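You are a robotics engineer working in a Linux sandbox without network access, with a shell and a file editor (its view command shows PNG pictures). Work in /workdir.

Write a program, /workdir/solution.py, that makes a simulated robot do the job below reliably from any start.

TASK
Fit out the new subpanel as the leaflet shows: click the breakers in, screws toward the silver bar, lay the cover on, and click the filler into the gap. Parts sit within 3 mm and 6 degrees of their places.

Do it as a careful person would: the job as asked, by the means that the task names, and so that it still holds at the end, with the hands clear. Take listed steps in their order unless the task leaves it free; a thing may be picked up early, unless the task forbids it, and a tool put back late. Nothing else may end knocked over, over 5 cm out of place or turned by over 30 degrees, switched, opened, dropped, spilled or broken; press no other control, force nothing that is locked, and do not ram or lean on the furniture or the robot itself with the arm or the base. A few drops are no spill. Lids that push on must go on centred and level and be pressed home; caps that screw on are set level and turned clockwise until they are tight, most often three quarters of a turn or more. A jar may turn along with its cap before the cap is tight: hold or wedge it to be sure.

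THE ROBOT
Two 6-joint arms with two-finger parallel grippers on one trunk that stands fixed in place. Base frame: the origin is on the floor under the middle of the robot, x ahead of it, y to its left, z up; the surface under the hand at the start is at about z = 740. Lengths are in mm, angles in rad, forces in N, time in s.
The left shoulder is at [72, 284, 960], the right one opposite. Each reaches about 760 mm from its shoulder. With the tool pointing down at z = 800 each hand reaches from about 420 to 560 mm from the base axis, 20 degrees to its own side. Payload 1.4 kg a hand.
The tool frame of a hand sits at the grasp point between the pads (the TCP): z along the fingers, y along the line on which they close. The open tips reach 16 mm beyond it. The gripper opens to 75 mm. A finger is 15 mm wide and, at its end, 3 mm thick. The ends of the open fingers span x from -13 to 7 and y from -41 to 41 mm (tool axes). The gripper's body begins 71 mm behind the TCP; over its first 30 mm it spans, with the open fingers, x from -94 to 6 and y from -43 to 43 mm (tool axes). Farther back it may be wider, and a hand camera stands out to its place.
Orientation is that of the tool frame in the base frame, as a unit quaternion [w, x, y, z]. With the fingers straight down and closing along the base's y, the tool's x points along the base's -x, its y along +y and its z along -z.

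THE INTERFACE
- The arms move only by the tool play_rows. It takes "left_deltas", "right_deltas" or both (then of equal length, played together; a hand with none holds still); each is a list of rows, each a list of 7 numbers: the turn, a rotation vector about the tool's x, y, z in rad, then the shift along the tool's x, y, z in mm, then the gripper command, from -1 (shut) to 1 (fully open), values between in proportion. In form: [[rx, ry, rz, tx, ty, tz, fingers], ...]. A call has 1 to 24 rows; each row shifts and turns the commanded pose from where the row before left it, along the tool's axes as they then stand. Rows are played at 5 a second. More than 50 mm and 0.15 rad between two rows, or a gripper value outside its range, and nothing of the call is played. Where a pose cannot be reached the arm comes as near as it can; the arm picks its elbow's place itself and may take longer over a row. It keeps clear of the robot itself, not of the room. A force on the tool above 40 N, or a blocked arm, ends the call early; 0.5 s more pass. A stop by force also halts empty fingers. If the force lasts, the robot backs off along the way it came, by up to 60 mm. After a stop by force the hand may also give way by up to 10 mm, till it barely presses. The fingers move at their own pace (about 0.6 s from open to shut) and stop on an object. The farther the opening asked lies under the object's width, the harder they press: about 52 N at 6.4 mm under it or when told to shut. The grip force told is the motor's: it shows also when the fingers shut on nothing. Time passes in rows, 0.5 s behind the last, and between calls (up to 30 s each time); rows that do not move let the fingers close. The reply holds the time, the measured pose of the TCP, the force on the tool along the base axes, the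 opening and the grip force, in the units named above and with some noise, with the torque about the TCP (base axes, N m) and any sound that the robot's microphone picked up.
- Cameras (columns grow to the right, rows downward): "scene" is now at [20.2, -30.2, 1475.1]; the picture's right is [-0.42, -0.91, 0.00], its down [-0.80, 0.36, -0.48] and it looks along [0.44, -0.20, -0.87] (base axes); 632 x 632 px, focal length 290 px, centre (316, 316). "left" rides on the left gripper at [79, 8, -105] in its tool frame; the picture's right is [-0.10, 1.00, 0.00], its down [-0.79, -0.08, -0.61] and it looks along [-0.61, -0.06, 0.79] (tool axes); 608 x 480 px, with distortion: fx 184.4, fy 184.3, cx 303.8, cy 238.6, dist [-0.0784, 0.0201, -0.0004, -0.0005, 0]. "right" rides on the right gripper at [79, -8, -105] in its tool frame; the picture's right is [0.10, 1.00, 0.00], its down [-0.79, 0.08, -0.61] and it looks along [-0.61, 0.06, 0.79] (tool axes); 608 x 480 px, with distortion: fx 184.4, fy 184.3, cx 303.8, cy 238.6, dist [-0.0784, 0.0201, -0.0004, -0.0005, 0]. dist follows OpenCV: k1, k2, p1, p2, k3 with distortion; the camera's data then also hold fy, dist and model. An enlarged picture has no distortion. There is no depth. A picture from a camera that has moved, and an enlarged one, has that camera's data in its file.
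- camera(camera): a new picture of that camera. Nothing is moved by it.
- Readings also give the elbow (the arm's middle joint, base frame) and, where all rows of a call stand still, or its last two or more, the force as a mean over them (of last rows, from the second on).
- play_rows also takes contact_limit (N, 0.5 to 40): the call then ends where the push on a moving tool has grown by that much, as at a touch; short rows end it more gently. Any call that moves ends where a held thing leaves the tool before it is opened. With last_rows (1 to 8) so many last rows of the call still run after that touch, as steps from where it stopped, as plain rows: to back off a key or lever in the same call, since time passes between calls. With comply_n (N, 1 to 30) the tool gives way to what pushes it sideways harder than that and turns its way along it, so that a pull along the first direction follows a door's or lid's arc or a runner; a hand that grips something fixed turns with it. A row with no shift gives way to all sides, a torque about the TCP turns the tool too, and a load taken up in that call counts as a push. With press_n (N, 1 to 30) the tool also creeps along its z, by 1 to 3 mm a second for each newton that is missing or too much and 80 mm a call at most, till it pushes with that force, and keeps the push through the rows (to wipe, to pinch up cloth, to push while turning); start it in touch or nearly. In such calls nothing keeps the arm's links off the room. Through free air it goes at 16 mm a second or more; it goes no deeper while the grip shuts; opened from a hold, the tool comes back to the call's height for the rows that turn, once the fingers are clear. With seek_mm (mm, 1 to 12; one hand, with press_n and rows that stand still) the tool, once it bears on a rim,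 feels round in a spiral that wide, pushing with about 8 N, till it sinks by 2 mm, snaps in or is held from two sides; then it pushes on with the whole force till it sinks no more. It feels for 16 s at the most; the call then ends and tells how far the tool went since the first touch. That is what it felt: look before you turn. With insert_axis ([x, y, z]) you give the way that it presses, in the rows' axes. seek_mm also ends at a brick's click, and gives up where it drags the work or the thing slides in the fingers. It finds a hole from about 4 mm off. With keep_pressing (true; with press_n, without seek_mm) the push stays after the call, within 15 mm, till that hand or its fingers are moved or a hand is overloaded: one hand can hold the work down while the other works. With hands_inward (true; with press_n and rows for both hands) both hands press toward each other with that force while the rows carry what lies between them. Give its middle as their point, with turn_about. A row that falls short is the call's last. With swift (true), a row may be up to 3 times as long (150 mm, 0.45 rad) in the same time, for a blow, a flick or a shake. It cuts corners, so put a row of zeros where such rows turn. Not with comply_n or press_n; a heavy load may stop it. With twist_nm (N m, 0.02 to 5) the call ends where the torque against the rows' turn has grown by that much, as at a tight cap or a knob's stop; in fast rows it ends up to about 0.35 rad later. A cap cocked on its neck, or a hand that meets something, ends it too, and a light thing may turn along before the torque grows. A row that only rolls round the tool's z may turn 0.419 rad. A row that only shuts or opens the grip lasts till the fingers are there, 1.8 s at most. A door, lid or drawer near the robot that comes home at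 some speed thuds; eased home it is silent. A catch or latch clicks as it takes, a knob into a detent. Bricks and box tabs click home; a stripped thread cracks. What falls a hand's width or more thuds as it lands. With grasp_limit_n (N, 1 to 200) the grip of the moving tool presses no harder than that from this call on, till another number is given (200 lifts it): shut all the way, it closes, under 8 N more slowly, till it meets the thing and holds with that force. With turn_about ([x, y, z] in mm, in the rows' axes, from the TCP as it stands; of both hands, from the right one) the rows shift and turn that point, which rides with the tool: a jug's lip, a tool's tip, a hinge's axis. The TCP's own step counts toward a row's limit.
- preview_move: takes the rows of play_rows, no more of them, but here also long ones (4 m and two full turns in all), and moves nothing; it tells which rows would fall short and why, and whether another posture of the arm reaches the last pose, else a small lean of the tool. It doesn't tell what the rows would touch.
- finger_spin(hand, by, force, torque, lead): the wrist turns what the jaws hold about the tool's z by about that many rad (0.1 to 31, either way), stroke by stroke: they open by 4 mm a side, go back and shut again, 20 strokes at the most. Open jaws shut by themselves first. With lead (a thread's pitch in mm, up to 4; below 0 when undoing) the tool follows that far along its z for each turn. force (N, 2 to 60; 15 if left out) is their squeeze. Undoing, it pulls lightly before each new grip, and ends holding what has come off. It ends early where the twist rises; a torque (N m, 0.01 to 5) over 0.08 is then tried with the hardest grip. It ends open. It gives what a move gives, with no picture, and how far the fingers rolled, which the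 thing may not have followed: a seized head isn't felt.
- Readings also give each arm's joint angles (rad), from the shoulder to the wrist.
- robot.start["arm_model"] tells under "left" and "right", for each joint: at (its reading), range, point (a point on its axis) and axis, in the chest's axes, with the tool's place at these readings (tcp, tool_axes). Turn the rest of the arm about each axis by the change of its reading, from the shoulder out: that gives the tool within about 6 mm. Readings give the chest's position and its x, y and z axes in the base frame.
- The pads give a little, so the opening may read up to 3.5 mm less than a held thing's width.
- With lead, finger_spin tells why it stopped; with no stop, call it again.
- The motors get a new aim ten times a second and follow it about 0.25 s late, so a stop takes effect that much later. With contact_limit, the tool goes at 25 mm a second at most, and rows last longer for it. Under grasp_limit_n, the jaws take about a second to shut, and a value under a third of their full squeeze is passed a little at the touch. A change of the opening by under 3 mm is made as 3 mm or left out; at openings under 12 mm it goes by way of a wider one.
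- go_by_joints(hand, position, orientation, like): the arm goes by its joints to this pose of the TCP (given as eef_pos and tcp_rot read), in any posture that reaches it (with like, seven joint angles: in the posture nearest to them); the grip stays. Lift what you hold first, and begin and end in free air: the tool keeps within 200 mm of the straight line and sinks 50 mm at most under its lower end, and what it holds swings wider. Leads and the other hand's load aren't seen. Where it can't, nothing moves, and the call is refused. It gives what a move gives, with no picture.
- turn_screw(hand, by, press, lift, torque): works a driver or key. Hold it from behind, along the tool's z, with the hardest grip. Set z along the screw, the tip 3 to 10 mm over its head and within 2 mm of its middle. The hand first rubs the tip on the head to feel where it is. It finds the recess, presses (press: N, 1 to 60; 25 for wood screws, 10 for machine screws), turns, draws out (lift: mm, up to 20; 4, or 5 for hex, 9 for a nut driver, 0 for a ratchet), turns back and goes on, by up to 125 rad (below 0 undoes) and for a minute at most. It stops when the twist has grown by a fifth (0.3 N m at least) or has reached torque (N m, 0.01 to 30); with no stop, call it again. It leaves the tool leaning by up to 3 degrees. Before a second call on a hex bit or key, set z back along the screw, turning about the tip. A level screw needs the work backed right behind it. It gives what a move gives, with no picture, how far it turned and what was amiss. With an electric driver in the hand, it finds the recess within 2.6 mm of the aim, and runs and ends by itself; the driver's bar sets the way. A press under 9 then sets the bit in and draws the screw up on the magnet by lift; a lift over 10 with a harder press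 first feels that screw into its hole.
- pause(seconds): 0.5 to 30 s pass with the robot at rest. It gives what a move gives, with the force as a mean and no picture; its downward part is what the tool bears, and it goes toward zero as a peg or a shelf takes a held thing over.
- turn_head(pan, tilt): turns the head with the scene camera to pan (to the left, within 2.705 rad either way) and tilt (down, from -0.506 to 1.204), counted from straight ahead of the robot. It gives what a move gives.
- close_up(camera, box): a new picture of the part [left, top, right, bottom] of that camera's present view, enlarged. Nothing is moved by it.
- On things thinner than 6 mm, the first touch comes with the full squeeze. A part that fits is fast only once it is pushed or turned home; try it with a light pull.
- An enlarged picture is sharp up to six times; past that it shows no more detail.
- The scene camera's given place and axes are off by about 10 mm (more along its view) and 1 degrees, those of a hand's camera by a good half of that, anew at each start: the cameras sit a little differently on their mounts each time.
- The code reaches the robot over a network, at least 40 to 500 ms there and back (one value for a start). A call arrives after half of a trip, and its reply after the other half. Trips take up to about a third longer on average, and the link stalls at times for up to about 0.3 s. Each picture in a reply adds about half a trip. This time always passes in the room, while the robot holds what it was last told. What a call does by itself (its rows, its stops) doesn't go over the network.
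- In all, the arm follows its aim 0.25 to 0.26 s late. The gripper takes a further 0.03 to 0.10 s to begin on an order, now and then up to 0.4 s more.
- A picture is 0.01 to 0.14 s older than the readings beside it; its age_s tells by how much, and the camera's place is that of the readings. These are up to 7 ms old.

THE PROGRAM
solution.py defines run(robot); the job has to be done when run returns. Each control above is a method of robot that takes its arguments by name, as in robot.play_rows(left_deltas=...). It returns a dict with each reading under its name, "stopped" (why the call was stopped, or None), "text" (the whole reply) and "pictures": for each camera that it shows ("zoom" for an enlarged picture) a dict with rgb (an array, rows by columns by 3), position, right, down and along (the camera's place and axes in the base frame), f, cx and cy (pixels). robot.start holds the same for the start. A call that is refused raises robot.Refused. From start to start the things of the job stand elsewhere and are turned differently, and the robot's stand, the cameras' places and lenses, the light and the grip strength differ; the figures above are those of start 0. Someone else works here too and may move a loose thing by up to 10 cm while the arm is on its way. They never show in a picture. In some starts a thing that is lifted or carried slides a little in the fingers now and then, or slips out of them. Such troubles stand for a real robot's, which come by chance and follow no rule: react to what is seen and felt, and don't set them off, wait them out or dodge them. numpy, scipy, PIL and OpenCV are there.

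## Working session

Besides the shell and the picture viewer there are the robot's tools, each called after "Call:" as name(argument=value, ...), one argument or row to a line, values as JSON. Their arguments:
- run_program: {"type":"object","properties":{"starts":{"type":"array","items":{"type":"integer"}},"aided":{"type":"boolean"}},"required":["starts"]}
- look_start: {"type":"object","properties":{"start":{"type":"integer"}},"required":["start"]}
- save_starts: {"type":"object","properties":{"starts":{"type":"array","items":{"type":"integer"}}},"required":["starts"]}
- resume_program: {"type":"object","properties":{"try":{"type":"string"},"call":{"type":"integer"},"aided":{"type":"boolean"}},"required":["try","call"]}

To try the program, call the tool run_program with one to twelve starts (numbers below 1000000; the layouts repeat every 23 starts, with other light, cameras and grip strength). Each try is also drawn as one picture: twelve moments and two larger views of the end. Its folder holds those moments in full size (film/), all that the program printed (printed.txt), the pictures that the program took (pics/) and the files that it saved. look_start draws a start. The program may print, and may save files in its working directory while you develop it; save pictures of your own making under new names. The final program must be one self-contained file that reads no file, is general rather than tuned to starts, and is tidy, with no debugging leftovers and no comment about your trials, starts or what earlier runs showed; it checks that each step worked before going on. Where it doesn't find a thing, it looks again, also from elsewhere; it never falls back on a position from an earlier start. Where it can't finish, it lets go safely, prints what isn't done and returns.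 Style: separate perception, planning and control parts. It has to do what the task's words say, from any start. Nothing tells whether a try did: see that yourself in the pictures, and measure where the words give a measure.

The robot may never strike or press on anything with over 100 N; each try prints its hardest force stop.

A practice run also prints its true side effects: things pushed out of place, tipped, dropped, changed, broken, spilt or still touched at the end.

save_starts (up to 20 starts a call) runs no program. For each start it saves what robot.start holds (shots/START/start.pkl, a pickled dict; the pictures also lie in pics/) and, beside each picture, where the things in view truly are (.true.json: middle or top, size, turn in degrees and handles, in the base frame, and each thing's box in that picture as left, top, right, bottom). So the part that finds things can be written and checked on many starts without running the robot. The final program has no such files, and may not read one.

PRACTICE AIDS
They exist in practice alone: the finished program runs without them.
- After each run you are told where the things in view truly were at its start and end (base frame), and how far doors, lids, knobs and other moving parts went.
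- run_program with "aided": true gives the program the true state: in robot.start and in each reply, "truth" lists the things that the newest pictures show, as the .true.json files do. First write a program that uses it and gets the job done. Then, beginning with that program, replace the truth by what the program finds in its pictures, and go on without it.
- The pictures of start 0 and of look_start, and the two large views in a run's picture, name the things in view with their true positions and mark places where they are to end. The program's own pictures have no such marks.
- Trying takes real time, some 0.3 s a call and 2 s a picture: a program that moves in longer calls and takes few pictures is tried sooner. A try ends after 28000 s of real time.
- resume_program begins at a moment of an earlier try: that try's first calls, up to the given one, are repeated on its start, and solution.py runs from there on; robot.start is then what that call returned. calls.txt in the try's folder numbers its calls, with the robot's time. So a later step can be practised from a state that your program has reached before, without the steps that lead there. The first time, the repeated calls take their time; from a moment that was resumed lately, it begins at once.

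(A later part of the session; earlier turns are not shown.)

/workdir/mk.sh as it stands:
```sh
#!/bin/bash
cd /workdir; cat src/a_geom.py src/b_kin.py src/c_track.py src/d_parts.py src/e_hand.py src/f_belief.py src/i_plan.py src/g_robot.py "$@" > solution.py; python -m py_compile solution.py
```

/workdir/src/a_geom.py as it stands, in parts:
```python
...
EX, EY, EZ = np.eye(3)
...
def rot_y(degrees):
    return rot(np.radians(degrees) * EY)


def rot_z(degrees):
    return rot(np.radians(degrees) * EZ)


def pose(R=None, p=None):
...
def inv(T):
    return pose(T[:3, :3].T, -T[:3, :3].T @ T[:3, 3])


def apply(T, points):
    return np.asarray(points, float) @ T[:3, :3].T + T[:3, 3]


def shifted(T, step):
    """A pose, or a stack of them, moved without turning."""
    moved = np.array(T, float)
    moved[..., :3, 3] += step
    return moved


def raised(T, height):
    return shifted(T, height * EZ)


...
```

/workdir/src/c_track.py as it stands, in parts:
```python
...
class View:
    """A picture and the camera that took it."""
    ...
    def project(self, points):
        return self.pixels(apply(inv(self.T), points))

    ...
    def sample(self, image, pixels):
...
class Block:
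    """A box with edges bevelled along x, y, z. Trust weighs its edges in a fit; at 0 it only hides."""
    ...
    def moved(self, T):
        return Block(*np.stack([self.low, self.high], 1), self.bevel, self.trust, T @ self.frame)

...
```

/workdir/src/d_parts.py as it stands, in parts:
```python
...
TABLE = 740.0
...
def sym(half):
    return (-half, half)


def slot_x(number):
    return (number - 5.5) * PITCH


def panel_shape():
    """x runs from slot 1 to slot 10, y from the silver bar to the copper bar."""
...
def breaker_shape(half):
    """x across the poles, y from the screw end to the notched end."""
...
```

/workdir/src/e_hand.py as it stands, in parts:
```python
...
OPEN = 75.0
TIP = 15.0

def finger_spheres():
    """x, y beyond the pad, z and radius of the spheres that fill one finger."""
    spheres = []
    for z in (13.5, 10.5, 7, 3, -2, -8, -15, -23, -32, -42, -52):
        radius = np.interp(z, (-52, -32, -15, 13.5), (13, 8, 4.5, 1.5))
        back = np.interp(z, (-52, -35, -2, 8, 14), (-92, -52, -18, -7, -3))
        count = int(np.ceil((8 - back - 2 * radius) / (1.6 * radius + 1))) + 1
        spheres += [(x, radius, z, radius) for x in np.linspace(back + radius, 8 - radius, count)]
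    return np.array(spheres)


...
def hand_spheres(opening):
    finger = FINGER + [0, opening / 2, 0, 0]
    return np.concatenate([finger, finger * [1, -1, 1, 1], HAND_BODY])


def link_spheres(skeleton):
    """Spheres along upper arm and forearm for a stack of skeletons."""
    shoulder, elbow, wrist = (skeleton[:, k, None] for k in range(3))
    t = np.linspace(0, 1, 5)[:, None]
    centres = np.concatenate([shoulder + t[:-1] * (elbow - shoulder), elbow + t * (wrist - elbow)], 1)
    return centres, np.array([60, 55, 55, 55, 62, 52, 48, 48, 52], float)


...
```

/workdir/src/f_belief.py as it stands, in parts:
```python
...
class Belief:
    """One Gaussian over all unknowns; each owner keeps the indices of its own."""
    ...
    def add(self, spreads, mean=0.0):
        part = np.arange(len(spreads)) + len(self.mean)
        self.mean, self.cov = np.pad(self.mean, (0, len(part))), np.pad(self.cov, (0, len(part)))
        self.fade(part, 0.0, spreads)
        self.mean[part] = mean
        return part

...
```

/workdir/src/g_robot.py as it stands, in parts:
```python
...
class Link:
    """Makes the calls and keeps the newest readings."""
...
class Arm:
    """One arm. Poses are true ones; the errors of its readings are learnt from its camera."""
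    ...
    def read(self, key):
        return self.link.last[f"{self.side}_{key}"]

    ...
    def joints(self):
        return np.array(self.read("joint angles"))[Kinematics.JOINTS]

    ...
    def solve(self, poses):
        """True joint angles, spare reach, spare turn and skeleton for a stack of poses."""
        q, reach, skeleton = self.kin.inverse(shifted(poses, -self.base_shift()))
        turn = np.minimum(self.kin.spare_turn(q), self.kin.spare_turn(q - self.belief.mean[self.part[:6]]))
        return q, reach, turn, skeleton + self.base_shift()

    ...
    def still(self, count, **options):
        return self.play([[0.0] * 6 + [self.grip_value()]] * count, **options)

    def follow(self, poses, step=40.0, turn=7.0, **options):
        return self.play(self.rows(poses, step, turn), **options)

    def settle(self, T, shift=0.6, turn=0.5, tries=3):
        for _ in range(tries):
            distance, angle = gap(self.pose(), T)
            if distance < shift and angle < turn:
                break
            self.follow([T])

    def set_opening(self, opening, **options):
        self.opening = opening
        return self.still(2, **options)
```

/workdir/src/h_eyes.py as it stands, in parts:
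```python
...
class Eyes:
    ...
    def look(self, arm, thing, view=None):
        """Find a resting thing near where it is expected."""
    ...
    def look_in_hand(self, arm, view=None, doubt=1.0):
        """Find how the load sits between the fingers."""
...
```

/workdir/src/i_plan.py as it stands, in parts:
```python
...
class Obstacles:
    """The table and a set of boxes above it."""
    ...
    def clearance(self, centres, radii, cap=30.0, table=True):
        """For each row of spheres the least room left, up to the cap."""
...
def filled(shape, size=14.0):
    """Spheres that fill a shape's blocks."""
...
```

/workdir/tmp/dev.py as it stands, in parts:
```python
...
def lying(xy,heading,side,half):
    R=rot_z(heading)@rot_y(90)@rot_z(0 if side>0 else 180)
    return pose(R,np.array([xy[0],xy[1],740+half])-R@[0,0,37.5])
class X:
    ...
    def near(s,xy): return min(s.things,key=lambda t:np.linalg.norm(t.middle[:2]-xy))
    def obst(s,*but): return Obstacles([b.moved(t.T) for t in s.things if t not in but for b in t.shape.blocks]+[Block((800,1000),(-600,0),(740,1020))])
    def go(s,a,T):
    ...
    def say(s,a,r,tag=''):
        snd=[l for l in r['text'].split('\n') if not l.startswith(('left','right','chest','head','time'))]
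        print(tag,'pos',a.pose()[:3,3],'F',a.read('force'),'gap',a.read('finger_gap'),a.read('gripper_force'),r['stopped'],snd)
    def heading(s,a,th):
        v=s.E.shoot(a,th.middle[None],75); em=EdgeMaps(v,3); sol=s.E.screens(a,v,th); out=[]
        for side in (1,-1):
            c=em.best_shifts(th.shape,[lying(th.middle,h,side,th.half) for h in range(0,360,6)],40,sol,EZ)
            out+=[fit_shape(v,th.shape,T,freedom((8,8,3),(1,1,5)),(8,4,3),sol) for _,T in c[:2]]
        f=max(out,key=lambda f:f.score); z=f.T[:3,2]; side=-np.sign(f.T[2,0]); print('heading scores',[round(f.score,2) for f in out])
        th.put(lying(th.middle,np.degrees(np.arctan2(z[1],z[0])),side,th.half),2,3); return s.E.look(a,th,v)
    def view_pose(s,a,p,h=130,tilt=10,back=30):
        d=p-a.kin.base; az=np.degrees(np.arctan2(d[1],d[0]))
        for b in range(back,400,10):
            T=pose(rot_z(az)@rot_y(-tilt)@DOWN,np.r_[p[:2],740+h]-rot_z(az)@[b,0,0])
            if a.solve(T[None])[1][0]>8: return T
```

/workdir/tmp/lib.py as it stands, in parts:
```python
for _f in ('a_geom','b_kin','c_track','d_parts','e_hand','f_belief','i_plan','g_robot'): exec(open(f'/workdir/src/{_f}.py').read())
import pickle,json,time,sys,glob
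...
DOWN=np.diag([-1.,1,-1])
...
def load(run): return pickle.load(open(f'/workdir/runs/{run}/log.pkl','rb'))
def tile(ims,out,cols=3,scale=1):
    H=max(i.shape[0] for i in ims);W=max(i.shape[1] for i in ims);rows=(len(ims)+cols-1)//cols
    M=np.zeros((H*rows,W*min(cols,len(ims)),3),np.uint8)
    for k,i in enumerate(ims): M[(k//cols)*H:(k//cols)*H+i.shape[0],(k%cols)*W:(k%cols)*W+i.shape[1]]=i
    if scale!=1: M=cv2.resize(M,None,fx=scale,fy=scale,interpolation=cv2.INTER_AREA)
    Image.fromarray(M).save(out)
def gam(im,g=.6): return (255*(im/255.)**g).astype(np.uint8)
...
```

Call:
run_program(
  starts=[8],
  aided=true,
)

```text
start 8: the program ran to its end; ended at 52 s after 59 calls; force stops 0; side effects: none; picture: runs/010_start8/film.png
truly, at the start (base frame, mm): new subpanel middle [370.0, -201.0, 774.0], turned 5.0 degrees; subpanel cover middle [737.0, 116.0, 750.0], turned 117.0 degrees; double breaker middle [504.0, 211.0, 765.0], turned 52.0 degrees; twenty amp breaker middle [461.0, -16.0, 752.0], turned -45.0 degrees; fifteen amp breaker middle [482.0, -383.0, 752.0], turned 178.0 degrees; ground fault breaker middle [470.0, 60.0, 752.0], turned -21.0 degrees; twenty amp breaker middle [602.0, -258.0, 752.0], turned -110.0 degrees; fifteen amp breaker middle [449.0, -513.0, 752.0], turned -41.0 degrees; fifteen amp breaker middle [297.0, -602.0, 752.0], turned 172.0 degrees; twenty amp breaker middle [367.0, -375.0, 752.0], turned 125.0 degrees; filler plate middle [553.0, -729.0, 750.0], turned -21.0 degrees
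truly, at the end (base frame, mm): new subpanel middle [376.0, -261.0, 774.0], turned 5.0 degrees; subpanel cover middle [737.0, 116.0, 750.0], turned 117.0 degrees; double breaker middle [504.0, 211.0, 765.0], turned 52.0 degrees; twenty amp breaker middle [461.0, -16.0, 752.0], turned -45.0 degrees; fifteen amp breaker middle [482.0, -391.0, 752.0], turned 177.0 degrees; ground fault breaker middle [470.0, 60.0, 752.0], turned -21.0 degrees; twenty amp breaker middle [602.0, -258.0, 752.0], turned -110.0 degrees; fifteen amp breaker middle [449.0, -513.0, 752.0], turned -41.0 degrees; fifteen amp breaker middle [297.0, -602.0, 752.0], turned 172.0 degrees; twenty amp breaker middle [370.0, -400.0, 752.0], turned 124.0 degrees; filler plate middle [553.0, -729.0, 750.0], turned -21.0 degrees; leaflet middle [792.0, -322.0, 873.0], turned -89.0 degrees
at64(0.73)]
#3 look right fifteen doubt 4.8 step 1.5 score 0.73 sup 109
[[   0.     -0.93    0.36  435.22]
 [   0.     -0.36   -0.93 -479.18]
 [   1.      0.      0.    752.6 ]
 [   0.      0.      0.      1.  ]]
#4 look right fifteen doubt 2.5 step 1.1 score 0.86 sup 34
touch 5 pos [ 375.56 -500.32  760.46] F [-0.5, 0.6, 1.2] gap 0.0 38.7 None []
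touch 4 pos [ 373.42 -499.72  757.49] F [3.4, -1.2, 0.0] gap 0.0 38.4 None []
touch 3 pos [ 375.53 -500.32  758.36] F [-2.8, 2.2, 1.5] gap 0.0 38.4 None []
touch 2 pos [ 375.01 -499.55  757.08] F [0.7, -0.4, 2.0] gap 0.0 38.6 None []
#5 look right fifteen doubt 2.1 step 1.1 score 0.91 sup 18
16.85799466022513
touch 1 pos [ 375.15 -500.56  756.66] F [0.2, 0.2, 1.3] gap 0.0 38.1 None []
touch 0 pos [ 374.41 -499.88  754.68] F [0.0, -0.7, 1.5] gap 0.0 38.6 None []
touch -1 pos [ 374.72 -499.43  754.62] F [-1.1, 0.0, 1.7] gap 0.0 38.1 None []
touch -2 pos [ 374.43 -499.71  754.23] F [-3.8, 2.5, 4.8] gap 0.0 38.6 None []
touch -3 pos [ 374.53 -499.33  753.85] F [-3.2, 1.7, 7.6] gap 0.0 38.7 None []
touch -4 pos [ 374.03 -499.98  753.23] F [1.6, -1.1, 12.5] gap 0.0 38.4 None []
touch -5 pos [ 374.02 -499.81  752.45] F [-2.9, 0.7, 16.2] gap 0.0 38.5 None []
touch -6 pos [ 373.93 -499.69  751.85] F [1.4, -2.6, 23.0] gap 0.0 38.4 None []
#6 look right fifteen doubt 2.1 step 2.1 score 0.77 sup 11
12.846925907104946
#7 look right panel doubt 3.5 step 0.7 score 0.84 sup 538
push 1 pos [ 377.74 -294.15  809.7 ] F [3.1, 0.7, -0.7] gap 0.0 38.8 None []
push 2 pos [ 377.23 -295.03  809.5 ] F [1.7, 2.5, 0.6] gap 0.0 38.6 None []
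push 3 pos [ 377.46 -296.68  810.64] F [-5.4, 4.0, -1.3] gap 0.0 38.5 None []
push 4 pos [ 377.83 -300.27  811.27] F [1.5, 7.4, 1.8] gap 0.0 39.3 None []
push 5 pos [ 378.33 -305.99  811.4 ] F [-2.5, 8.4, 3.9] gap 0.0 38.6 None []
push 6 pos [ 378.59 -311.64  811.34] F [-0.4, 8.8, 5.6] gap 0.0 38.4 None []
push 7 pos [ 379.41 -318.75  810.99] F [0.3, 8.5, 9.7] gap 0.0 38.2 None []
push 8 pos [ 379.5  -321.    810.77] F [-1.7, 8.3, 9.1] gap 0.0 38.8 None []
push 9 pos [ 380.2  -325.3   810.27] F [-0.3, 9.4, 6.5] gap 0.0 38.2 None []
push 10 pos [ 380.79 -331.67  810.26] F [0.3, 8.6, 10.2] gap 0.0 39.2 None []
push 11 pos [ 381.62 -334.82  809.91] F [-5.1, 9.1, 6.7] gap 0.0 38.3 None []
push more pos [ 384.36 -357.38  811.42] F [-3.1, 9.7, 4.7] gap 0.0 38.3 None []
[{'name': 'new subpanel', 'centre': [376.0, -261.0, 774.0], 'size': [304.0, 200.0, 69.0], 'yaw': 5.0, 'tilt': 0, 'foot_top_z': [740.0, 809.0]}]
```

```bash
cd /workdir; cat > tmp/t.py <<'E'
exec(open('/workdir/tmp/lib.py').read())
class R: pass
r=R(); r.start=pickle.load(open(f'shots/0/start.pkl','rb')); L=Link(r); B=Belief(); a=Arm(L,B,'right')
print(a.kin.points)
sp=hand_spheres(0)
for tipz in (8,18,25):
  for roll in (0,30,60,75,90,105,115):
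    best=None
    for el in range(10,70,2):
        R_=rot_y(-(90-el))@DOWN@rot_z(roll)
        Ts=np.array([pose(R_,np.array([60+d,-300,740+tipz])-R_@[3,0,TIP]) for d in range(600,800,2)])
        W=apply(Ts[0],sp[:,:3]); cl=(W[:,2]-sp[:,3]-740)
        if cl[sp[:,2]<-20].min()<4: continue
        q,re,tu,sk=a.solve(Ts); ok=(re>2)&(tu>.03)
        if ok.any() and (best is None or 600+2*np.flatnonzero(ok)[-1]>best[0]): best=(int(600+2*np.flatnonzero(ok)[-1]),el)
    print(tipz,roll,best)
ims=[]
for s in range(12):
    st=pickle.load(open(f'shots/{s}/start.pkl','rb')); v=View(st['pictures']['scene'])
    X,Y=np.meshgrid(np.arange(1100,-100,-4),np.arange(900,-1100,-4),indexing='ij')
    im=gam(v.sample(v.rgb,v.project(np.stack([X,Y,X*0+740],-1))),.7)
    for x in (200,400,600,800): cv2.line(im,(0,(1100-x)//4),(500,(1100-x)//4),(0,255,255),1)
    for y in (-600,-300,0,300,600): cv2.line(im,((900-y)//4,0),((900-y)//4,300),(0,255,255),1)
    ims.append(im)
tile(ims,'tmp/a.png',3)
E
python tmp/t.py
```

```text
[[  60.1 -299.9  919.2]
 [  69.4 -317.6  960.1]
 [ 114.1 -402.5 1206. ]
 [ 231.6 -625.7 1205.2]
 [ 250.1 -661.  1131.4]
 [ 231.7 -626.2 1095.9]]
8 0 (692, 42)
8 30 (702, 40)
8 60 (742, 28)
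8 75 (750, 24)
8 90 (752, 26)
8 105 (740, 36)
8 115 (732, 42)
18 0 (706, 38)
18 30 (716, 36)
18 60 (750, 24)
18 75 (758, 18)
18 90 (758, 20)
18 105 (752, 30)
18 115 (746, 36)
25 0 (712, 36)
25 30 (728, 32)
25 60 (756, 20)
25 75 (762, 14)
25 90 (762, 16)
25 105 (758, 26)
25 115 (754, 32)
```

View /workdir/tmp/a.png

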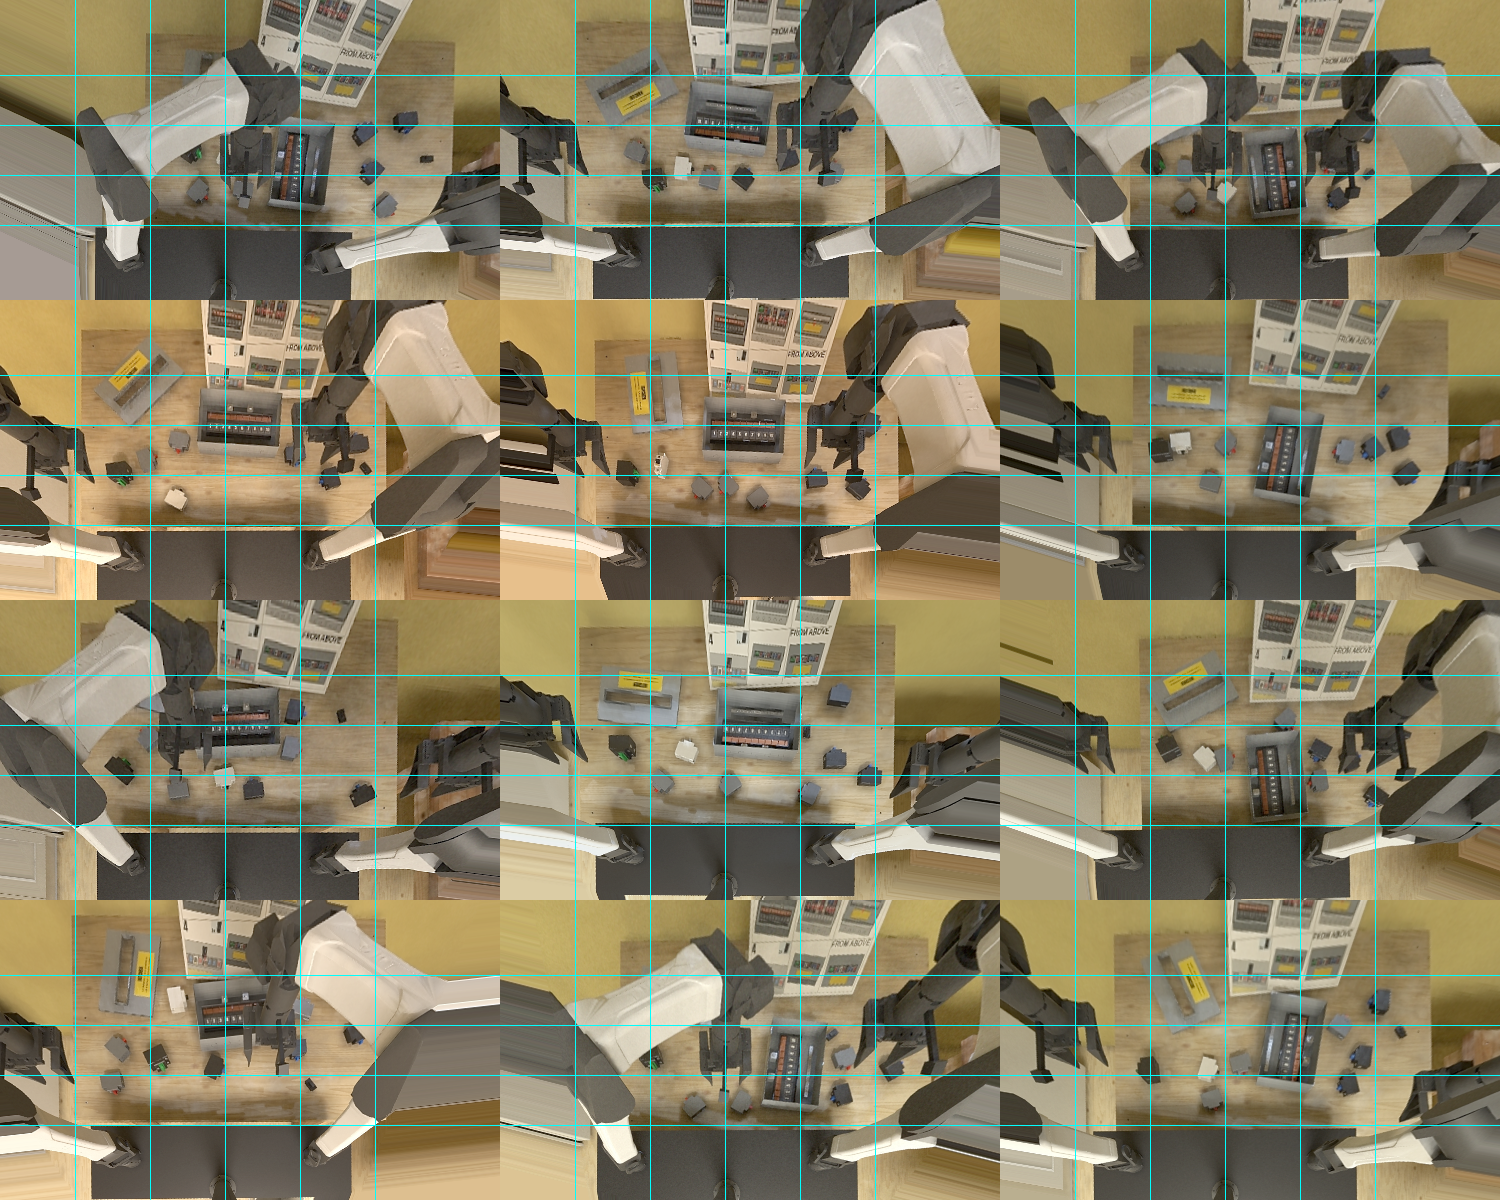

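```bash
cd /workdir; cat > src/j_route.py <<'E'
# ======================================================================================
# Planning: grasps, and routes of a part from grasp to grasp by way of the table
# ======================================================================================

PAD = np.array([3.0, 0.0, TIP - 5])
BACK_OFF = 35.0


class Grasp:
    """The tool's pose in a part's frame, closing across a block of it."""

    def __init__(self, block, axis, approach, flip, anchor, retreat, others, spare=16.0):
        closing = np.eye(3)[axis] * (-1 if flip else 1)
        R = np.column_stack([np.cross(closing, approach), closing, approach])
        self.T, self.width = pose(R, anchor - R @ PAD), 2 * block.half[axis]
        self.opening = min(self.width + spare, OPEN)
        spheres = np.concatenate([hand_spheres(self.width), hand_spheres(self.opening)])
        for _ in range(6):
            room = min((b.depth(apply(self.T, spheres[:, :3])) - spheres[:, 3]).min() for b in others)
            self.T = shifted(self.T, retreat * max(1.2 - room, 0))
        lines = [[m] if k == axis else np.arange(m - h + 0.5, m + h, 1.0)
                 for k, (m, h) in enumerate(zip(block.middle, block.half))]
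        x, _, z = apply(inv(self.T), np.stack(np.meshgrid(*lines), -1).reshape(-1, 3)).T
        self.area = np.count_nonzero((z < TIP - 1) & (z > -12) & (x < 8) & (x > finger_back(z)))
        self.penalty = 0.0


def breaker_grasps(shape):
    body, nose, toggle = shape.blocks
    grasps = []
    for flip in (False, True):
        for lean in (0, 12, 24, 35, 45, 52, 58, 66, 78, 90):
            for side in (1, -1) if lean else (1,):
                approach = rot_y(side * lean) @ -EZ
                depth = np.sin(np.radians(lean)) * (nose.half[0] - 15.5)
                grasps.append(Grasp(nose, 1, approach, flip, np.array([side * depth, 0, 56]), EZ, [body, toggle]))
        for side in (1, -1):
            for end in (1, -1):
                for lean in (0, 20, 35, 48):
                    approach = rot_z(side * end * lean) @ (-side * EX)
                    anchor = np.array([side * (body.half[0] - 13), end * 27, 26])
                    grasps.append(Grasp(body, 2, approach, flip, anchor, end * EY, [nose, toggle]))
                    grasps[-1].penalty = 0.2
    for grasp in grasps:
        grasp.penalty += max(0, 130 - grasp.area) / 100
    return [g for g in grasps if g.area >= 95]


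def rests_of(shape, may_lie):
    """The ways that a part stands on the table, with its middle over the origin."""
    rests = []
    for R in [np.eye(3)] + ([rot_y(90), rot_y(90) @ rot_z(180)] if may_lie else []):
        middle, lowest = R @ shape.middle, (shape.corners @ R.T)[:, 2].min()
        rests.append(pose(R, [-middle[0], -middle[1], TABLE - lowest]))
    return np.array(rests)


def shortfall(value, least, ample):
    """A cost that grows as a margin shrinks, and has no bound under the least one."""
    return np.where(value < least, np.inf, np.maximum(ample - value, 0) ** 2 / (ample - least) ** 2)


def backed(poses, distance):
    return shifted(poses, -distance * poses[..., :3, 2])


def guarded(opening):
    """The hand's spheres, with more to spare round its body than round its fingertips."""
    spheres = hand_spheres(opening)
    spheres[:, 3] += np.clip(-spheres[:, 2] / 25, 0, 4)
    return spheres


def strain(arm, tools, lift=25.0):
    """The cost of working at each of a stack of tool poses, by the arm's reach and joints."""
    cost = np.zeros(len(tools))
    for poses in (tools, backed(tools, BACK_OFF), raised(tools, lift)):
        alive = np.isfinite(cost)
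        if alive.any():
            _, reach, turn, _ = arm.solve(poses[alive])
            cost[alive] = np.maximum(cost[alive], 0.6 * shortfall(reach, 4, 30) + 0.6 * shortfall(turn, 0.05, 0.25))
    return cost


def crowding(arm, obstacles, tools, opening):
    """The cost of working at each of a stack of tool poses, by the room round hand and arm."""
    spheres = guarded(opening)
    room = np.min([obstacles.room(backed(tools, d), spheres) for d in (0, BACK_OFF / 2, BACK_OFF)], 0)
    links = obstacles.clearance(*link_spheres(arm.solve(tools)[3]), table=False)
    return 0.8 * shortfall(np.minimum(room, links), 2, 9)


class Router:
    """Finds the cheapest series of picks and set-downs that brings a part to a goal."""

    def __init__(self, arms, shape, grasps, may_lie, spots):
        self.shape, self.body = shape, filled(shape)
        self.holds = [(arm, grasp) for arm in arms for grasp in grasps]
        rests = rests_of(shape, may_lie)
        turned = np.array([pose(rot_z(yaw)) for yaw in range(0, 360, 20)])
        level = Obstacles([Block(sym(1), sym(1), sym(1))])
        self.places, self.strain = [], []
        for rest in rests:
            places = np.concatenate([shifted(turned @ rest, [x, y, 0]) for x, y in spots])
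            costs = np.full((len(places), len(self.holds)), np.inf, np.float32)
            for k, (arm, grasp) in enumerate(self.holds):
                room = level.room((rest @ grasp.T)[None], guarded(grasp.opening))[0]
                near = np.linalg.norm(places[:, :2, 3] - arm.kin.base[:2], axis=1) < 640
                if room >= 2:
                    costs[near, k] = strain(arm, places[near] @ grasp.T) + grasp.penalty + 0.8 * shortfall(room, 2, 9)
            useful = np.isfinite(costs).sum(1) > 1
            self.places.append(places[useful])
            self.strain.append(costs[useful])
        self.places, self.strain = np.concatenate(self.places), np.concatenate(self.strain)

    def costs_at(self, T, obstacles, lift=25.0, among=None):
        """The cost of each hold with the part at one pose."""
        costs = np.full(len(self.holds), np.inf)
        for k in range(len(costs)) if among is None else np.flatnonzero(np.isfinite(among)):
            arm, grasp = self.holds[k]
            tool = (T @ grasp.T)[None]
            if tool[0, 2, 2] < -0.2:
                cost = strain(arm, tool, lift)[0] + grasp.penalty
                if np.isfinite(cost):
                    costs[k] = cost + crowding(arm, obstacles, tool, grasp.opening)[0]
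        return costs

    def route(self, start, goal, obstacles):
        """From the costs of the holds at start and goal: the total cost and the (hold, place) steps."""
        free = obstacles.room(self.places, np.array([[*self.shape.middle, 0]]), cap=200, table=False)
        radius = np.sort(np.ptp(self.shape.corners, axis=0))[1] / 2
        rows = np.flatnonzero(free > radius + 12)
        costs = self.strain[rows] + (0.3 * np.maximum(radius + 90 - free[rows], 0) / 80)[:, None]
        checked = set()
        for _ in range(400):
            to_go, choices = [goal], []
            for _ in range(4):
                leave = costs + to_go[-1]
                via = costs + (leave.min(1) + 1.0)[:, None]
                choices.append((via.argmin(0), leave.argmin(1)))
                to_go.append(via.min(0))
            totals = start + np.array(to_go)
            depth, hold = np.unravel_index(totals.argmin(), totals.shape)
            if not np.isfinite(totals.min()):
                break
            steps = []
            for place_for, hold_for in choices[:depth][::-1]:
                steps.append((hold, place_for[hold]))
                hold = hold_for[place_for[hold]]
            unchecked = [row for _, row in steps if row not in checked]
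            if not unchecked:
                return totals.min(), [(self.holds[k], self.places[rows[row]]) for k, row in steps] + [(self.holds[hold], None)]
            for row in unchecked:
                checked.add(row)
                T = self.places[rows[row]]
                fits = obstacles.room(T[None], self.body, table=False)[0] > 15
                costs[row] = np.maximum(costs[row], self.costs_at(T, obstacles, among=costs[row])) if fits else np.inf
        return np.inf, []
E
python - <<'E'
s=open('/workdir/src/e_hand.py').read()
s=s.replace('''def finger_spheres():''','''def finger_back(z):
    """Where a finger's slanted edge lies along the tool's x."""
    return np.interp(z, (-52, -35, -2, 8, 14), (-92, -52, -18, -7, -3))


def finger_spheres():''').replace("back = np.interp(z, (-52, -35, -2, 8, 14), (-92, -52, -18, -7, -3))\n        count","back = finger_back(z)\n        count")
open('/workdir/src/e_hand.py','w').write(s)
E
sed -i "s/'i_plan','g_robot')/'i_plan','j_route','g_robot')/" tmp/lib.py; sed -i 's#src/i_plan.py#src/i_plan.py src/j_route.py#' mk.sh
cat > tmp/t.py <<'E'
exec(open('/workdir/tmp/lib.py').read()); exec(open('/workdir/tmp/dev.py').read())
class R: pass
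r=R(); r.start=pickle.load(open(f'shots/8/start.pkl','rb')); L=Link(r); B=Belief(); arms=[Arm(L,B,h) for h in('left','right')]
pan=pose(rot_z(5),[370,-201,740]); shelf=Block((-200,160),sym(420),(0,900))
obs=Obstacles([b.moved(pan) for b in panel_shape().blocks[:5]]+[shelf])
spots=[(x,y) for x in range(240,561,45) for y in range(-650,300,45)]
def desc(g): 
    d=g.T[:3,2]; return ('N%+.0f'%np.degrees(np.arctan2(-d[0],-d[2])) if g.width<45 else 'H')+'/%d'%g.area
for half,k in((12.6,4),(25.2,1.5)):
    sh=breaker_shape(half); t=time.time(); G=breaker_grasps(sh); print(len(G),[desc(g) for g in G][:len(G)//2])
    Ro=Router(arms,sh,G,True,spots); print(time.time()-t,Ro.strain.shape)
    goal=Ro.costs_at(pan@pose(None,[slot_x(k),15,17]),obs,80)
    for xy in ([449,-513],[470,60],[330,250],[600,-600]):
        for hd in range(0,360,45):
            t=time.time(); T=lying(xy,hd,1,half); c,st=Ro.route(Ro.costs_at(T,obs),goal,obs)
            print(xy,hd,'%.2f %.1fs'%(c,time.time()-t),[(a.side[0],desc(g),None if p is None else (apply(p,sh.middle)[:2].round().tolist(),'up' if p[2,2]>.9 else 'lie')) for (a,g),p in st])
    break
E
python tmp/t.py
```

```text
66 ['N-0/139', 'N+12/141', 'N-12/119', 'N+24/144', 'N-24/109', 'N+35/155', 'N-35/104', 'N+45/171', 'N-45/105', 'N+52/166', 'N-52/118', 'N+58/152', 'N-58/130', 'N+66/113', 'N-66/145', 'N-78/176', 'N-90/209', 'H/254', 'H/225', 'H/210', 'H/201', 'H/133', 'H/205', 'H/221', 'H/225', 'H/135', 'H/209', 'H/224', 'H/227', 'H/256', 'H/227', 'H/211', 'H/200']
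0.5625851154327393 (9440, 132)
[449, -513] 0 inf 0.1s []
[449, -513] 45 inf 0.0s []
[449, -513] 90 inf 0.1s []
[449, -513] 135 inf 0.1s []
[449, -513] 180 inf 0.1s []
[449, -513] 225 inf 0.1s []
[449, -513] 270 inf 0.1s []
[449, -513] 315 inf 0.1s []
[470, 60] 0 inf 0.0s []
[470, 60] 45 inf 0.0s []
[470, 60] 90 inf 0.1s []
[470, 60] 135 inf 0.1s []
[470, 60] 180 inf 0.1s []
[470, 60] 225 inf 0.1s []
[470, 60] 270 inf 0.1s []
[470, 60] 315 inf 0.1s []
[330, 250] 0 inf 0.1s []
[330, 250] 45 inf 0.1s []
[330, 250] 90 inf 0.1s []
[330, 250] 135 inf 0.1s []
[330, 250] 180 inf 0.1s []
[330, 250] 225 inf 0.1s []
[330, 250] 270 inf 0.1s []
[330, 250] 315 inf 0.1s []
[600, -600] 0 inf 0.0s []
[600, -600] 45 inf 0.0s []
[600, -600] 90 inf 0.0s []
[600, -600] 135 inf 0.0s []
[600, -600] 180 inf 0.0s []
[600, -600] 225 inf 0.0s []
[600, -600] 270 inf 0.0s []
[600, -600] 315 inf 0.0s []
```

```bash
cd /workdir; python - <<'E'
s=open('/workdir/src/e_hand.py').read()
s=s.replace("shoulder + t[:-1] * (elbow - shoulder)","shoulder + t[2:-1] * (elbow - shoulder)").replace("[60, 55, 55, 55, 62,","[55, 55, 62,")
open('/workdir/src/e_hand.py','w').write(s)
E
python tmp/t.py | tail -33
```

```text
0.7190492153167725 (9440, 132)
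[449, -513] 0 2.90 5.8s [('r', 'H/135', ([375.0, 70.0], 'lie')), ('r', 'N-45/171', ([240.0, -650.0], 'up')), ('r', 'N-0/139', None)]
[449, -513] 45 2.64 4.8s [('r', 'N-66/145', ([240.0, -650.0], 'up')), ('r', 'N-0/139', None)]
[449, -513] 90 1.42 0.1s [('r', 'N-52/168', ([240.0, -650.0], 'up')), ('r', 'N-0/139', None)]
[449, -513] 135 1.39 0.1s [('r', 'N-45/171', ([240.0, -650.0], 'up')), ('r', 'N-0/139', None)]
[449, -513] 180 1.39 0.1s [('r', 'N-45/171', ([240.0, -650.0], 'up')), ('r', 'N-0/139', None)]
[449, -513] 225 1.39 0.1s [('r', 'N-45/171', ([240.0, -650.0], 'up')), ('r', 'N-0/139', None)]
[449, -513] 270 2.90 5.0s [('r', 'H/135', ([285.0, -650.0], 'lie')), ('r', 'N-45/171', ([240.0, -650.0], 'up')), ('r', 'N-0/139', None)]
[449, -513] 315 2.90 7.9s [('r', 'H/256', ([285.0, -650.0], 'lie')), ('r', 'N-45/171', ([240.0, -650.0], 'up')), ('r', 'N-0/139', None)]
[470, 60] 0 2.90 0.4s [('l', 'H/135', ([375.0, 115.0], 'lie')), ('r', 'N-45/171', ([240.0, -650.0], 'up')), ('r', 'N-0/139', None)]
[470, 60] 45 2.90 0.5s [('l', 'H/135', ([375.0, 115.0], 'lie')), ('r', 'N-45/171', ([240.0, -650.0], 'up')), ('r', 'N-0/139', None)]
[470, 60] 90 1.57 0.8s [('l', 'N-58/130', ([330.0, 25.0], 'up')), ('r', 'N+12/141', None)]
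[470, 60] 135 1.61 1.0s [('l', 'N-45/171', ([330.0, 115.0], 'up')), ('r', 'N-12/119', None)]
[470, 60] 180 1.39 0.2s [('r', 'N-45/171', ([240.0, -650.0], 'up')), ('r', 'N-0/139', None)]
[470, 60] 225 1.42 0.2s [('r', 'N-52/168', ([240.0, -650.0], 'up')), ('r', 'N-0/139', None)]
[470, 60] 270 2.90 4.4s [('l', 'H/135', ([375.0, 70.0], 'lie')), ('r', 'N-45/171', ([240.0, -650.0], 'up')), ('r', 'N-0/139', None)]
[470, 60] 315 2.90 4.4s [('l', 'H/256', ([375.0, 70.0], 'lie')), ('r', 'N-45/171', ([240.0, -650.0], 'up')), ('r', 'N-0/139', None)]
[330, 250] 0 1.95 0.2s [('l', 'N-58/130', ([330.0, 25.0], 'up')), ('r', 'N+12/141', None)]
[330, 250] 45 1.57 0.2s [('l', 'N-58/130', ([330.0, 25.0], 'up')), ('r', 'N+12/141', None)]
[330, 250] 90 1.57 0.6s [('l', 'N-58/130', ([330.0, 25.0], 'up')), ('r', 'N+12/141', None)]
[330, 250] 135 1.67 1.1s [('l', 'N-45/171', ([330.0, 115.0], 'up')), ('r', 'N-12/119', None)]
[330, 250] 180 2.90 4.7s [('l', 'H/256', ([375.0, 70.0], 'lie')), ('r', 'N-45/171', ([240.0, -650.0], 'up')), ('r', 'N-0/139', None)]
[330, 250] 225 1.39 0.2s [('r', 'N-45/171', ([240.0, -650.0], 'up')), ('r', 'N-0/139', None)]
[330, 250] 270 1.39 0.1s [('r', 'N-45/171', ([240.0, -650.0], 'up')), ('r', 'N-0/139', None)]
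[330, 250] 315 1.61 0.2s [('l', 'N-58/130', ([330.0, 25.0], 'up')), ('r', 'N+12/141', None)]
[600, -600] 0 inf 0.0s []
[600, -600] 45 3.12 5.8s [('r', 'H/224', ([375.0, 115.0], 'lie')), ('r', 'N-45/171', ([240.0, -650.0], 'up')), ('r', 'N-0/139', None)]
[600, -600] 90 3.14 6.0s [('r', 'H/224', ([375.0, 115.0], 'lie')), ('r', 'N-45/171', ([240.0, -650.0], 'up')), ('r', 'N-0/139', None)]
[600, -600] 135 1.39 0.1s [('r', 'N-45/171', ([240.0, -650.0], 'up')), ('r', 'N-0/139', None)]
[600, -600] 180 1.39 0.1s [('r', 'N-45/171', ([240.0, -650.0], 'up')), ('r', 'N-0/139', None)]
[600, -600] 225 3.12 5.1s [('r', 'H/224', ([285.0, -650.0], 'lie')), ('r', 'N-45/171', ([240.0, -650.0], 'up')), ('r', 'N-0/139', None)]
[600, -600] 270 3.12 6.0s [('r', 'H/224', ([285.0, -650.0], 'lie')), ('r', 'N-45/171', ([240.0, -650.0], 'up')), ('r', 'N-0/139', None)]
[600, -600] 315 inf 0.0s []
```

```bash
cd /workdir; cat >> tmp/dev.py <<'E'
    def calib(s,a):
        for p in ([-60,0,0],[60,-60,0]):
            s.go(a,s.view_pose(a,s.panel.middle+p,200,0,60)); s.E.look(a,s.panel)
    def pick(s,a,th,g,**kw):
        a.opening=g.opening; s.go(a,backed(th.T@g.T,BACK_OFF)); s.E.look(a,th)
        T=backed(th.T@g.T,16); a.follow([T]); a.settle(T); s.E.look(a,th)
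        T=th.T@g.T; r=a.follow([T],step=8); a.settle(T); s.say(a,r,'at grasp'); print((inv(T)@a.pose())[:3,3])
        r=a.set_opening(0,**kw); r=a.still(2); s.say(a,r,'shut'); a.load=th; a.hold=inv(g.T)
        r=a.follow([raised(a.pose(),25)],step=10); s.say(a,r,'lifted'); s.E.look_in_hand(a)
    def put(s,a,P,g):
        th=a.load; s.go(a,raised(P@inv(a.hold),25)); s.E.look_in_hand(a); T=P@inv(a.hold)
        a.follow([raised(T,8)]); a.settle(raised(T,8))
        r=a.follow([raised(T,-10)],step=2,contact_limit=7); s.say(a,r,'down'); print('height',a.pose()[2,3]-T[2,3])
        r=a.set_opening(g.opening); s.say(a,r,'open'); Q=a.pose()@a.hold; a.load=None
        th.put(shifted(P,np.r_[Q[:2,3]-P[:2,3],0]),4,3)
        a.follow([backed(a.pose(),BACK_OFF)],step=12); s.E.look(a,th)
def desc(g): 
    d=g.T[:3,2]; return ('N%+.0f'%np.degrees(np.arctan2(-d[0],-d[2])) if g.width<45 else 'H')+'/%d'%g.area
E
sed -i 's/\[Block((800,1000),(-600,0),(740,1020))\]/[Block((760,1000),(-600,-50),(740,1020)),Block((-200,160),sym(420),(0,900))]/' tmp/dev.py
cat > tmp/p.py <<'E'
def run(robot):
    x=X(robot); a=x.A['right']; l=x.A['left']; E=x.E; pan=x.panel
    x.go(l,pose(rot_z(30)@DOWN,[300,450,950])); x.calib(a)
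    for xy in ([297,-602],[367,-375],[482,-383],[449,-513]):
        th=x.near(xy); x.go(a,x.view_pose(a,th.middle,130,0,40)); x.heading(a,th)
    spots=[(u,v) for u in range(285,561,45) for v in range(-650,-300,45)]
    Ro=Router([a],th.shape,breaker_grasps(th.shape),True,spots)
    seat=lambda: pan.T@pose(None,[slot_x(4),15,17])
    while True:
        obs=x.obst(th); c,st=Ro.route(Ro.costs_at(th.T,obs),Ro.costs_at(seat(),obs,80),obs)
        print('%.2f'%c,[(desc(g),None if p is None else (apply(p,th.shape.middle)[:2].round().tolist(),'up' if p[2,2]>.9 else 'lie')) for (_,g),p in st])
        (_,g),P=st[0]; x.pick(a,th,g)
        if P is None: break
        x.put(a,P,g)
    tool=lambda h: raised(seat(),h)@inv(a.hold)
    x.go(a,tool(80))
    for h in (45,20):
        v=E.look(a,pan); E.look_in_hand(a); a.follow([tool(h)]); a.settle(tool(h))
    v=E.look(a,pan); a.settle(tool(20),.4,.3)
    for h in np.arange(18,-9,-1.5):
        r=a.follow([tool(h)]); x.say(a,r,'h %.1f rel %s'%(h,(inv(seat())@a.pose()@a.hold)[:3,3]))
        if r['stopped']: break
    E.look(a,pan); E.look_in_hand(a); print((inv(seat())@a.pose()@a.hold))
    a.set_opening(g.opening); a.load=None; th.put(seat(),1,1); a.follow([backed(a.pose(),50)],step=12); E.look(a,th)
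    print(pan.T)
E
./mk.sh src/h_eyes.py tmp/dev.py tmp/p.py
```

```text
(no output)
```

Call:
run_program(
  starts=[8],
  aided=true,
)

```text
start 8: the program ran to its end; ended at 151 s after 152 calls; force stops 0; side effects: none; picture: runs/011_start8/film.png
truly, at the start (base frame, mm): new subpanel middle [370.0, -201.0, 774.0], turned 5.0 degrees; subpanel cover middle [737.0, 116.0, 750.0], turned 117.0 degrees; double breaker middle [504.0, 211.0, 765.0], turned 52.0 degrees; twenty amp breaker middle [461.0, -16.0, 752.0], turned -45.0 degrees; fifteen amp breaker middle [482.0, -383.0, 752.0], turned 178.0 degrees; ground fault breaker middle [470.0, 60.0, 752.0], turned -21.0 degrees; twenty amp breaker middle [602.0, -258.0, 752.0], turned -110.0 degrees; fifteen amp breaker middle [449.0, -513.0, 752.0], turned -41.0 degrees; fifteen amp breaker middle [297.0, -602.0, 752.0], turned 172.0 degrees; twenty amp breaker middle [367.0, -375.0, 752.0], turned 125.0 degrees; filler plate middle [553.0, -729.0, 750.0], turned -21.0 degrees
truly, at the end (base frame, mm): new subpanel middle [370.0, -201.0, 774.0], turned 5.0 degrees; subpanel cover middle [737.0, 116.0, 750.0], turned 117.0 degrees; double breaker middle [504.0, 211.0, 765.0], turned 52.0 degrees; twenty amp breaker middle [461.0, -16.0, 752.0], turned -45.0 degrees; fifteen amp breaker middle [482.0, -383.0, 752.0], turned 178.0 degrees; ground fault breaker middle [470.0, 60.0, 752.0], turned -21.0 degrees; twenty amp breaker middle [602.0, -258.0, 752.0], turned -110.0 degrees; fifteen amp breaker middle [331.0, -190.0, 794.0], turned 5.0 degrees; fifteen amp breaker middle [297.0, -602.0, 752.0], turned 172.0 degrees; twenty amp breaker middle [367.0, -375.0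, 752.0], turned 125.0 degrees; filler plate middle [553.0, -729.0, 750.0], turned -21.0 degrees
22 look right panel doubt 1.4 step 0.8 score 0.83 sup 444
#23 hand right fifteen moved [-0.09 -0.01  0.14  0.    0.04  0.07] score 0.69 sup 89
#24 look right panel doubt 1.3 step 1.1 score 0.82 sup 427
h 18.0 rel [-0.96 -0.31 18.68] pos [ 336.34 -188.84  847.7 ] F [0.9, 0.1, -0.6] gap 41.3 50.1 None []
h 16.5 rel [-1.11  0.51 16.03] pos [ 335.7  -188.06  845.09] F [2.3, 0.3, -0.4] gap 41.3 50.5 None []
h 15.0 rel [ 1.67  0.14 15.08] pos [ 338.38 -188.36  844.15] F [0.0, -0.4, -0.6] gap 41.3 49.8 None []
h 13.5 rel [-0.84 -0.06 12.92] pos [ 336.05 -188.93  841.98] F [2.5, 1.2, -2.3] gap 41.3 49.9 None []
h 12.0 rel [-0.59  0.   12.45] pos [ 336.01 -188.85  841.53] F [-1.7, -0.4, -1.7] gap 41.3 50.2 None []
h 10.5 rel [ 0.15  0.41 10.59] pos [ 336.83 -188.06  839.67] F [-3.0, -0.9, -1.3] gap 41.3 49.6 None []
h 9.0 rel [0.19 0.14 9.41] pos [ 336.92 -188.64  838.48] F [2.5, 1.1, -1.3] gap 41.3 49.9 None []
h 7.5 rel [-0.12  0.28  7.01] pos [ 336.6  -188.54  836.09] F [-2.5, -1.9, -0.6] gap 41.3 50.3 None []
h 6.0 rel [ 0.18 -0.56  6.05] pos [ 337.09 -188.74  835.11] F [-4.5, -2.1, -1.7] gap 41.3 49.8 None []
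h 4.5 rel [ 0.11 -0.79  4.34] pos [ 337.06 -189.13  833.4 ] F [-0.4, 0.8, -0.4] gap 41.3 50.0 None []
h 3.0 rel [ 0.16 -0.38  2.59] pos [ 336.82 -189.2   831.68] F [1.3, 0.4, -1.5] gap 41.3 50.3 None []
h 1.5 rel [0.26 0.6  2.43] pos [ 336.95 -188.03  831.5 ] F [1.3, 0.4, -0.4] gap 41.3 49.7 None []
h 0.0 rel [-0.17  0.46  0.26] pos [ 336.55 -188.22  829.33] F [-0.1, 0.0, 1.4] gap 41.3 50.2 None []
h -1.5 rel [-0.62  0.29  0.19] pos [ 336.25 -188.42  829.25] F [2.2, 0.0, 3.7] gap 41.3 49.6 None []
h -3.0 rel [-1.13  0.25 -0.85] pos [ 335.61 -188.51  828.22] F [5.5, 1.4, 9.9] gap 41.3 49.6 None []
h -4.5 rel [-0.86 -0.63 -1.52] pos [ 336.1  -189.37  827.54] F [2.3, 0.6, 13.3] gap 41.3 49.5 None []
h -6.0 rel [-1.24  0.36 -3.36] pos [ 335.93 -188.4   825.67] F [6.5, 0.5, 17.7] gap 41.3 50.1 None ['heard: snap']
h -7.5 rel [-3.27 -0.4  -4.46] pos [ 334.69 -189.18  824.5 ] F [3.8, 0.9, 24.0] gap 41.3 50.5 None []
#25 look right panel doubt 1.2 step 3.6 score 0.82 sup 386
#26 hand right fifteen moved [ 0.05  0.06 -0.06  0.08 -1.45  0.04] score 0.66 sup 67
[[ 1.    0.   -0.01  0.27]
 [-0.    1.    0.   -0.21]
 [ 0.01 -0.    1.   -1.21]
 [ 0.    0.    0.    1.  ]]
#27 look right fifteen doubt 2.1 step 2.2 score 0.61 sup 84
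[[   1.     -0.09    0.    369.56]
 [   0.09    1.      0.   -200.44]
 [   0.      0.      1.    740.  ]
 [   0.      0.      0.      1.  ]]
```

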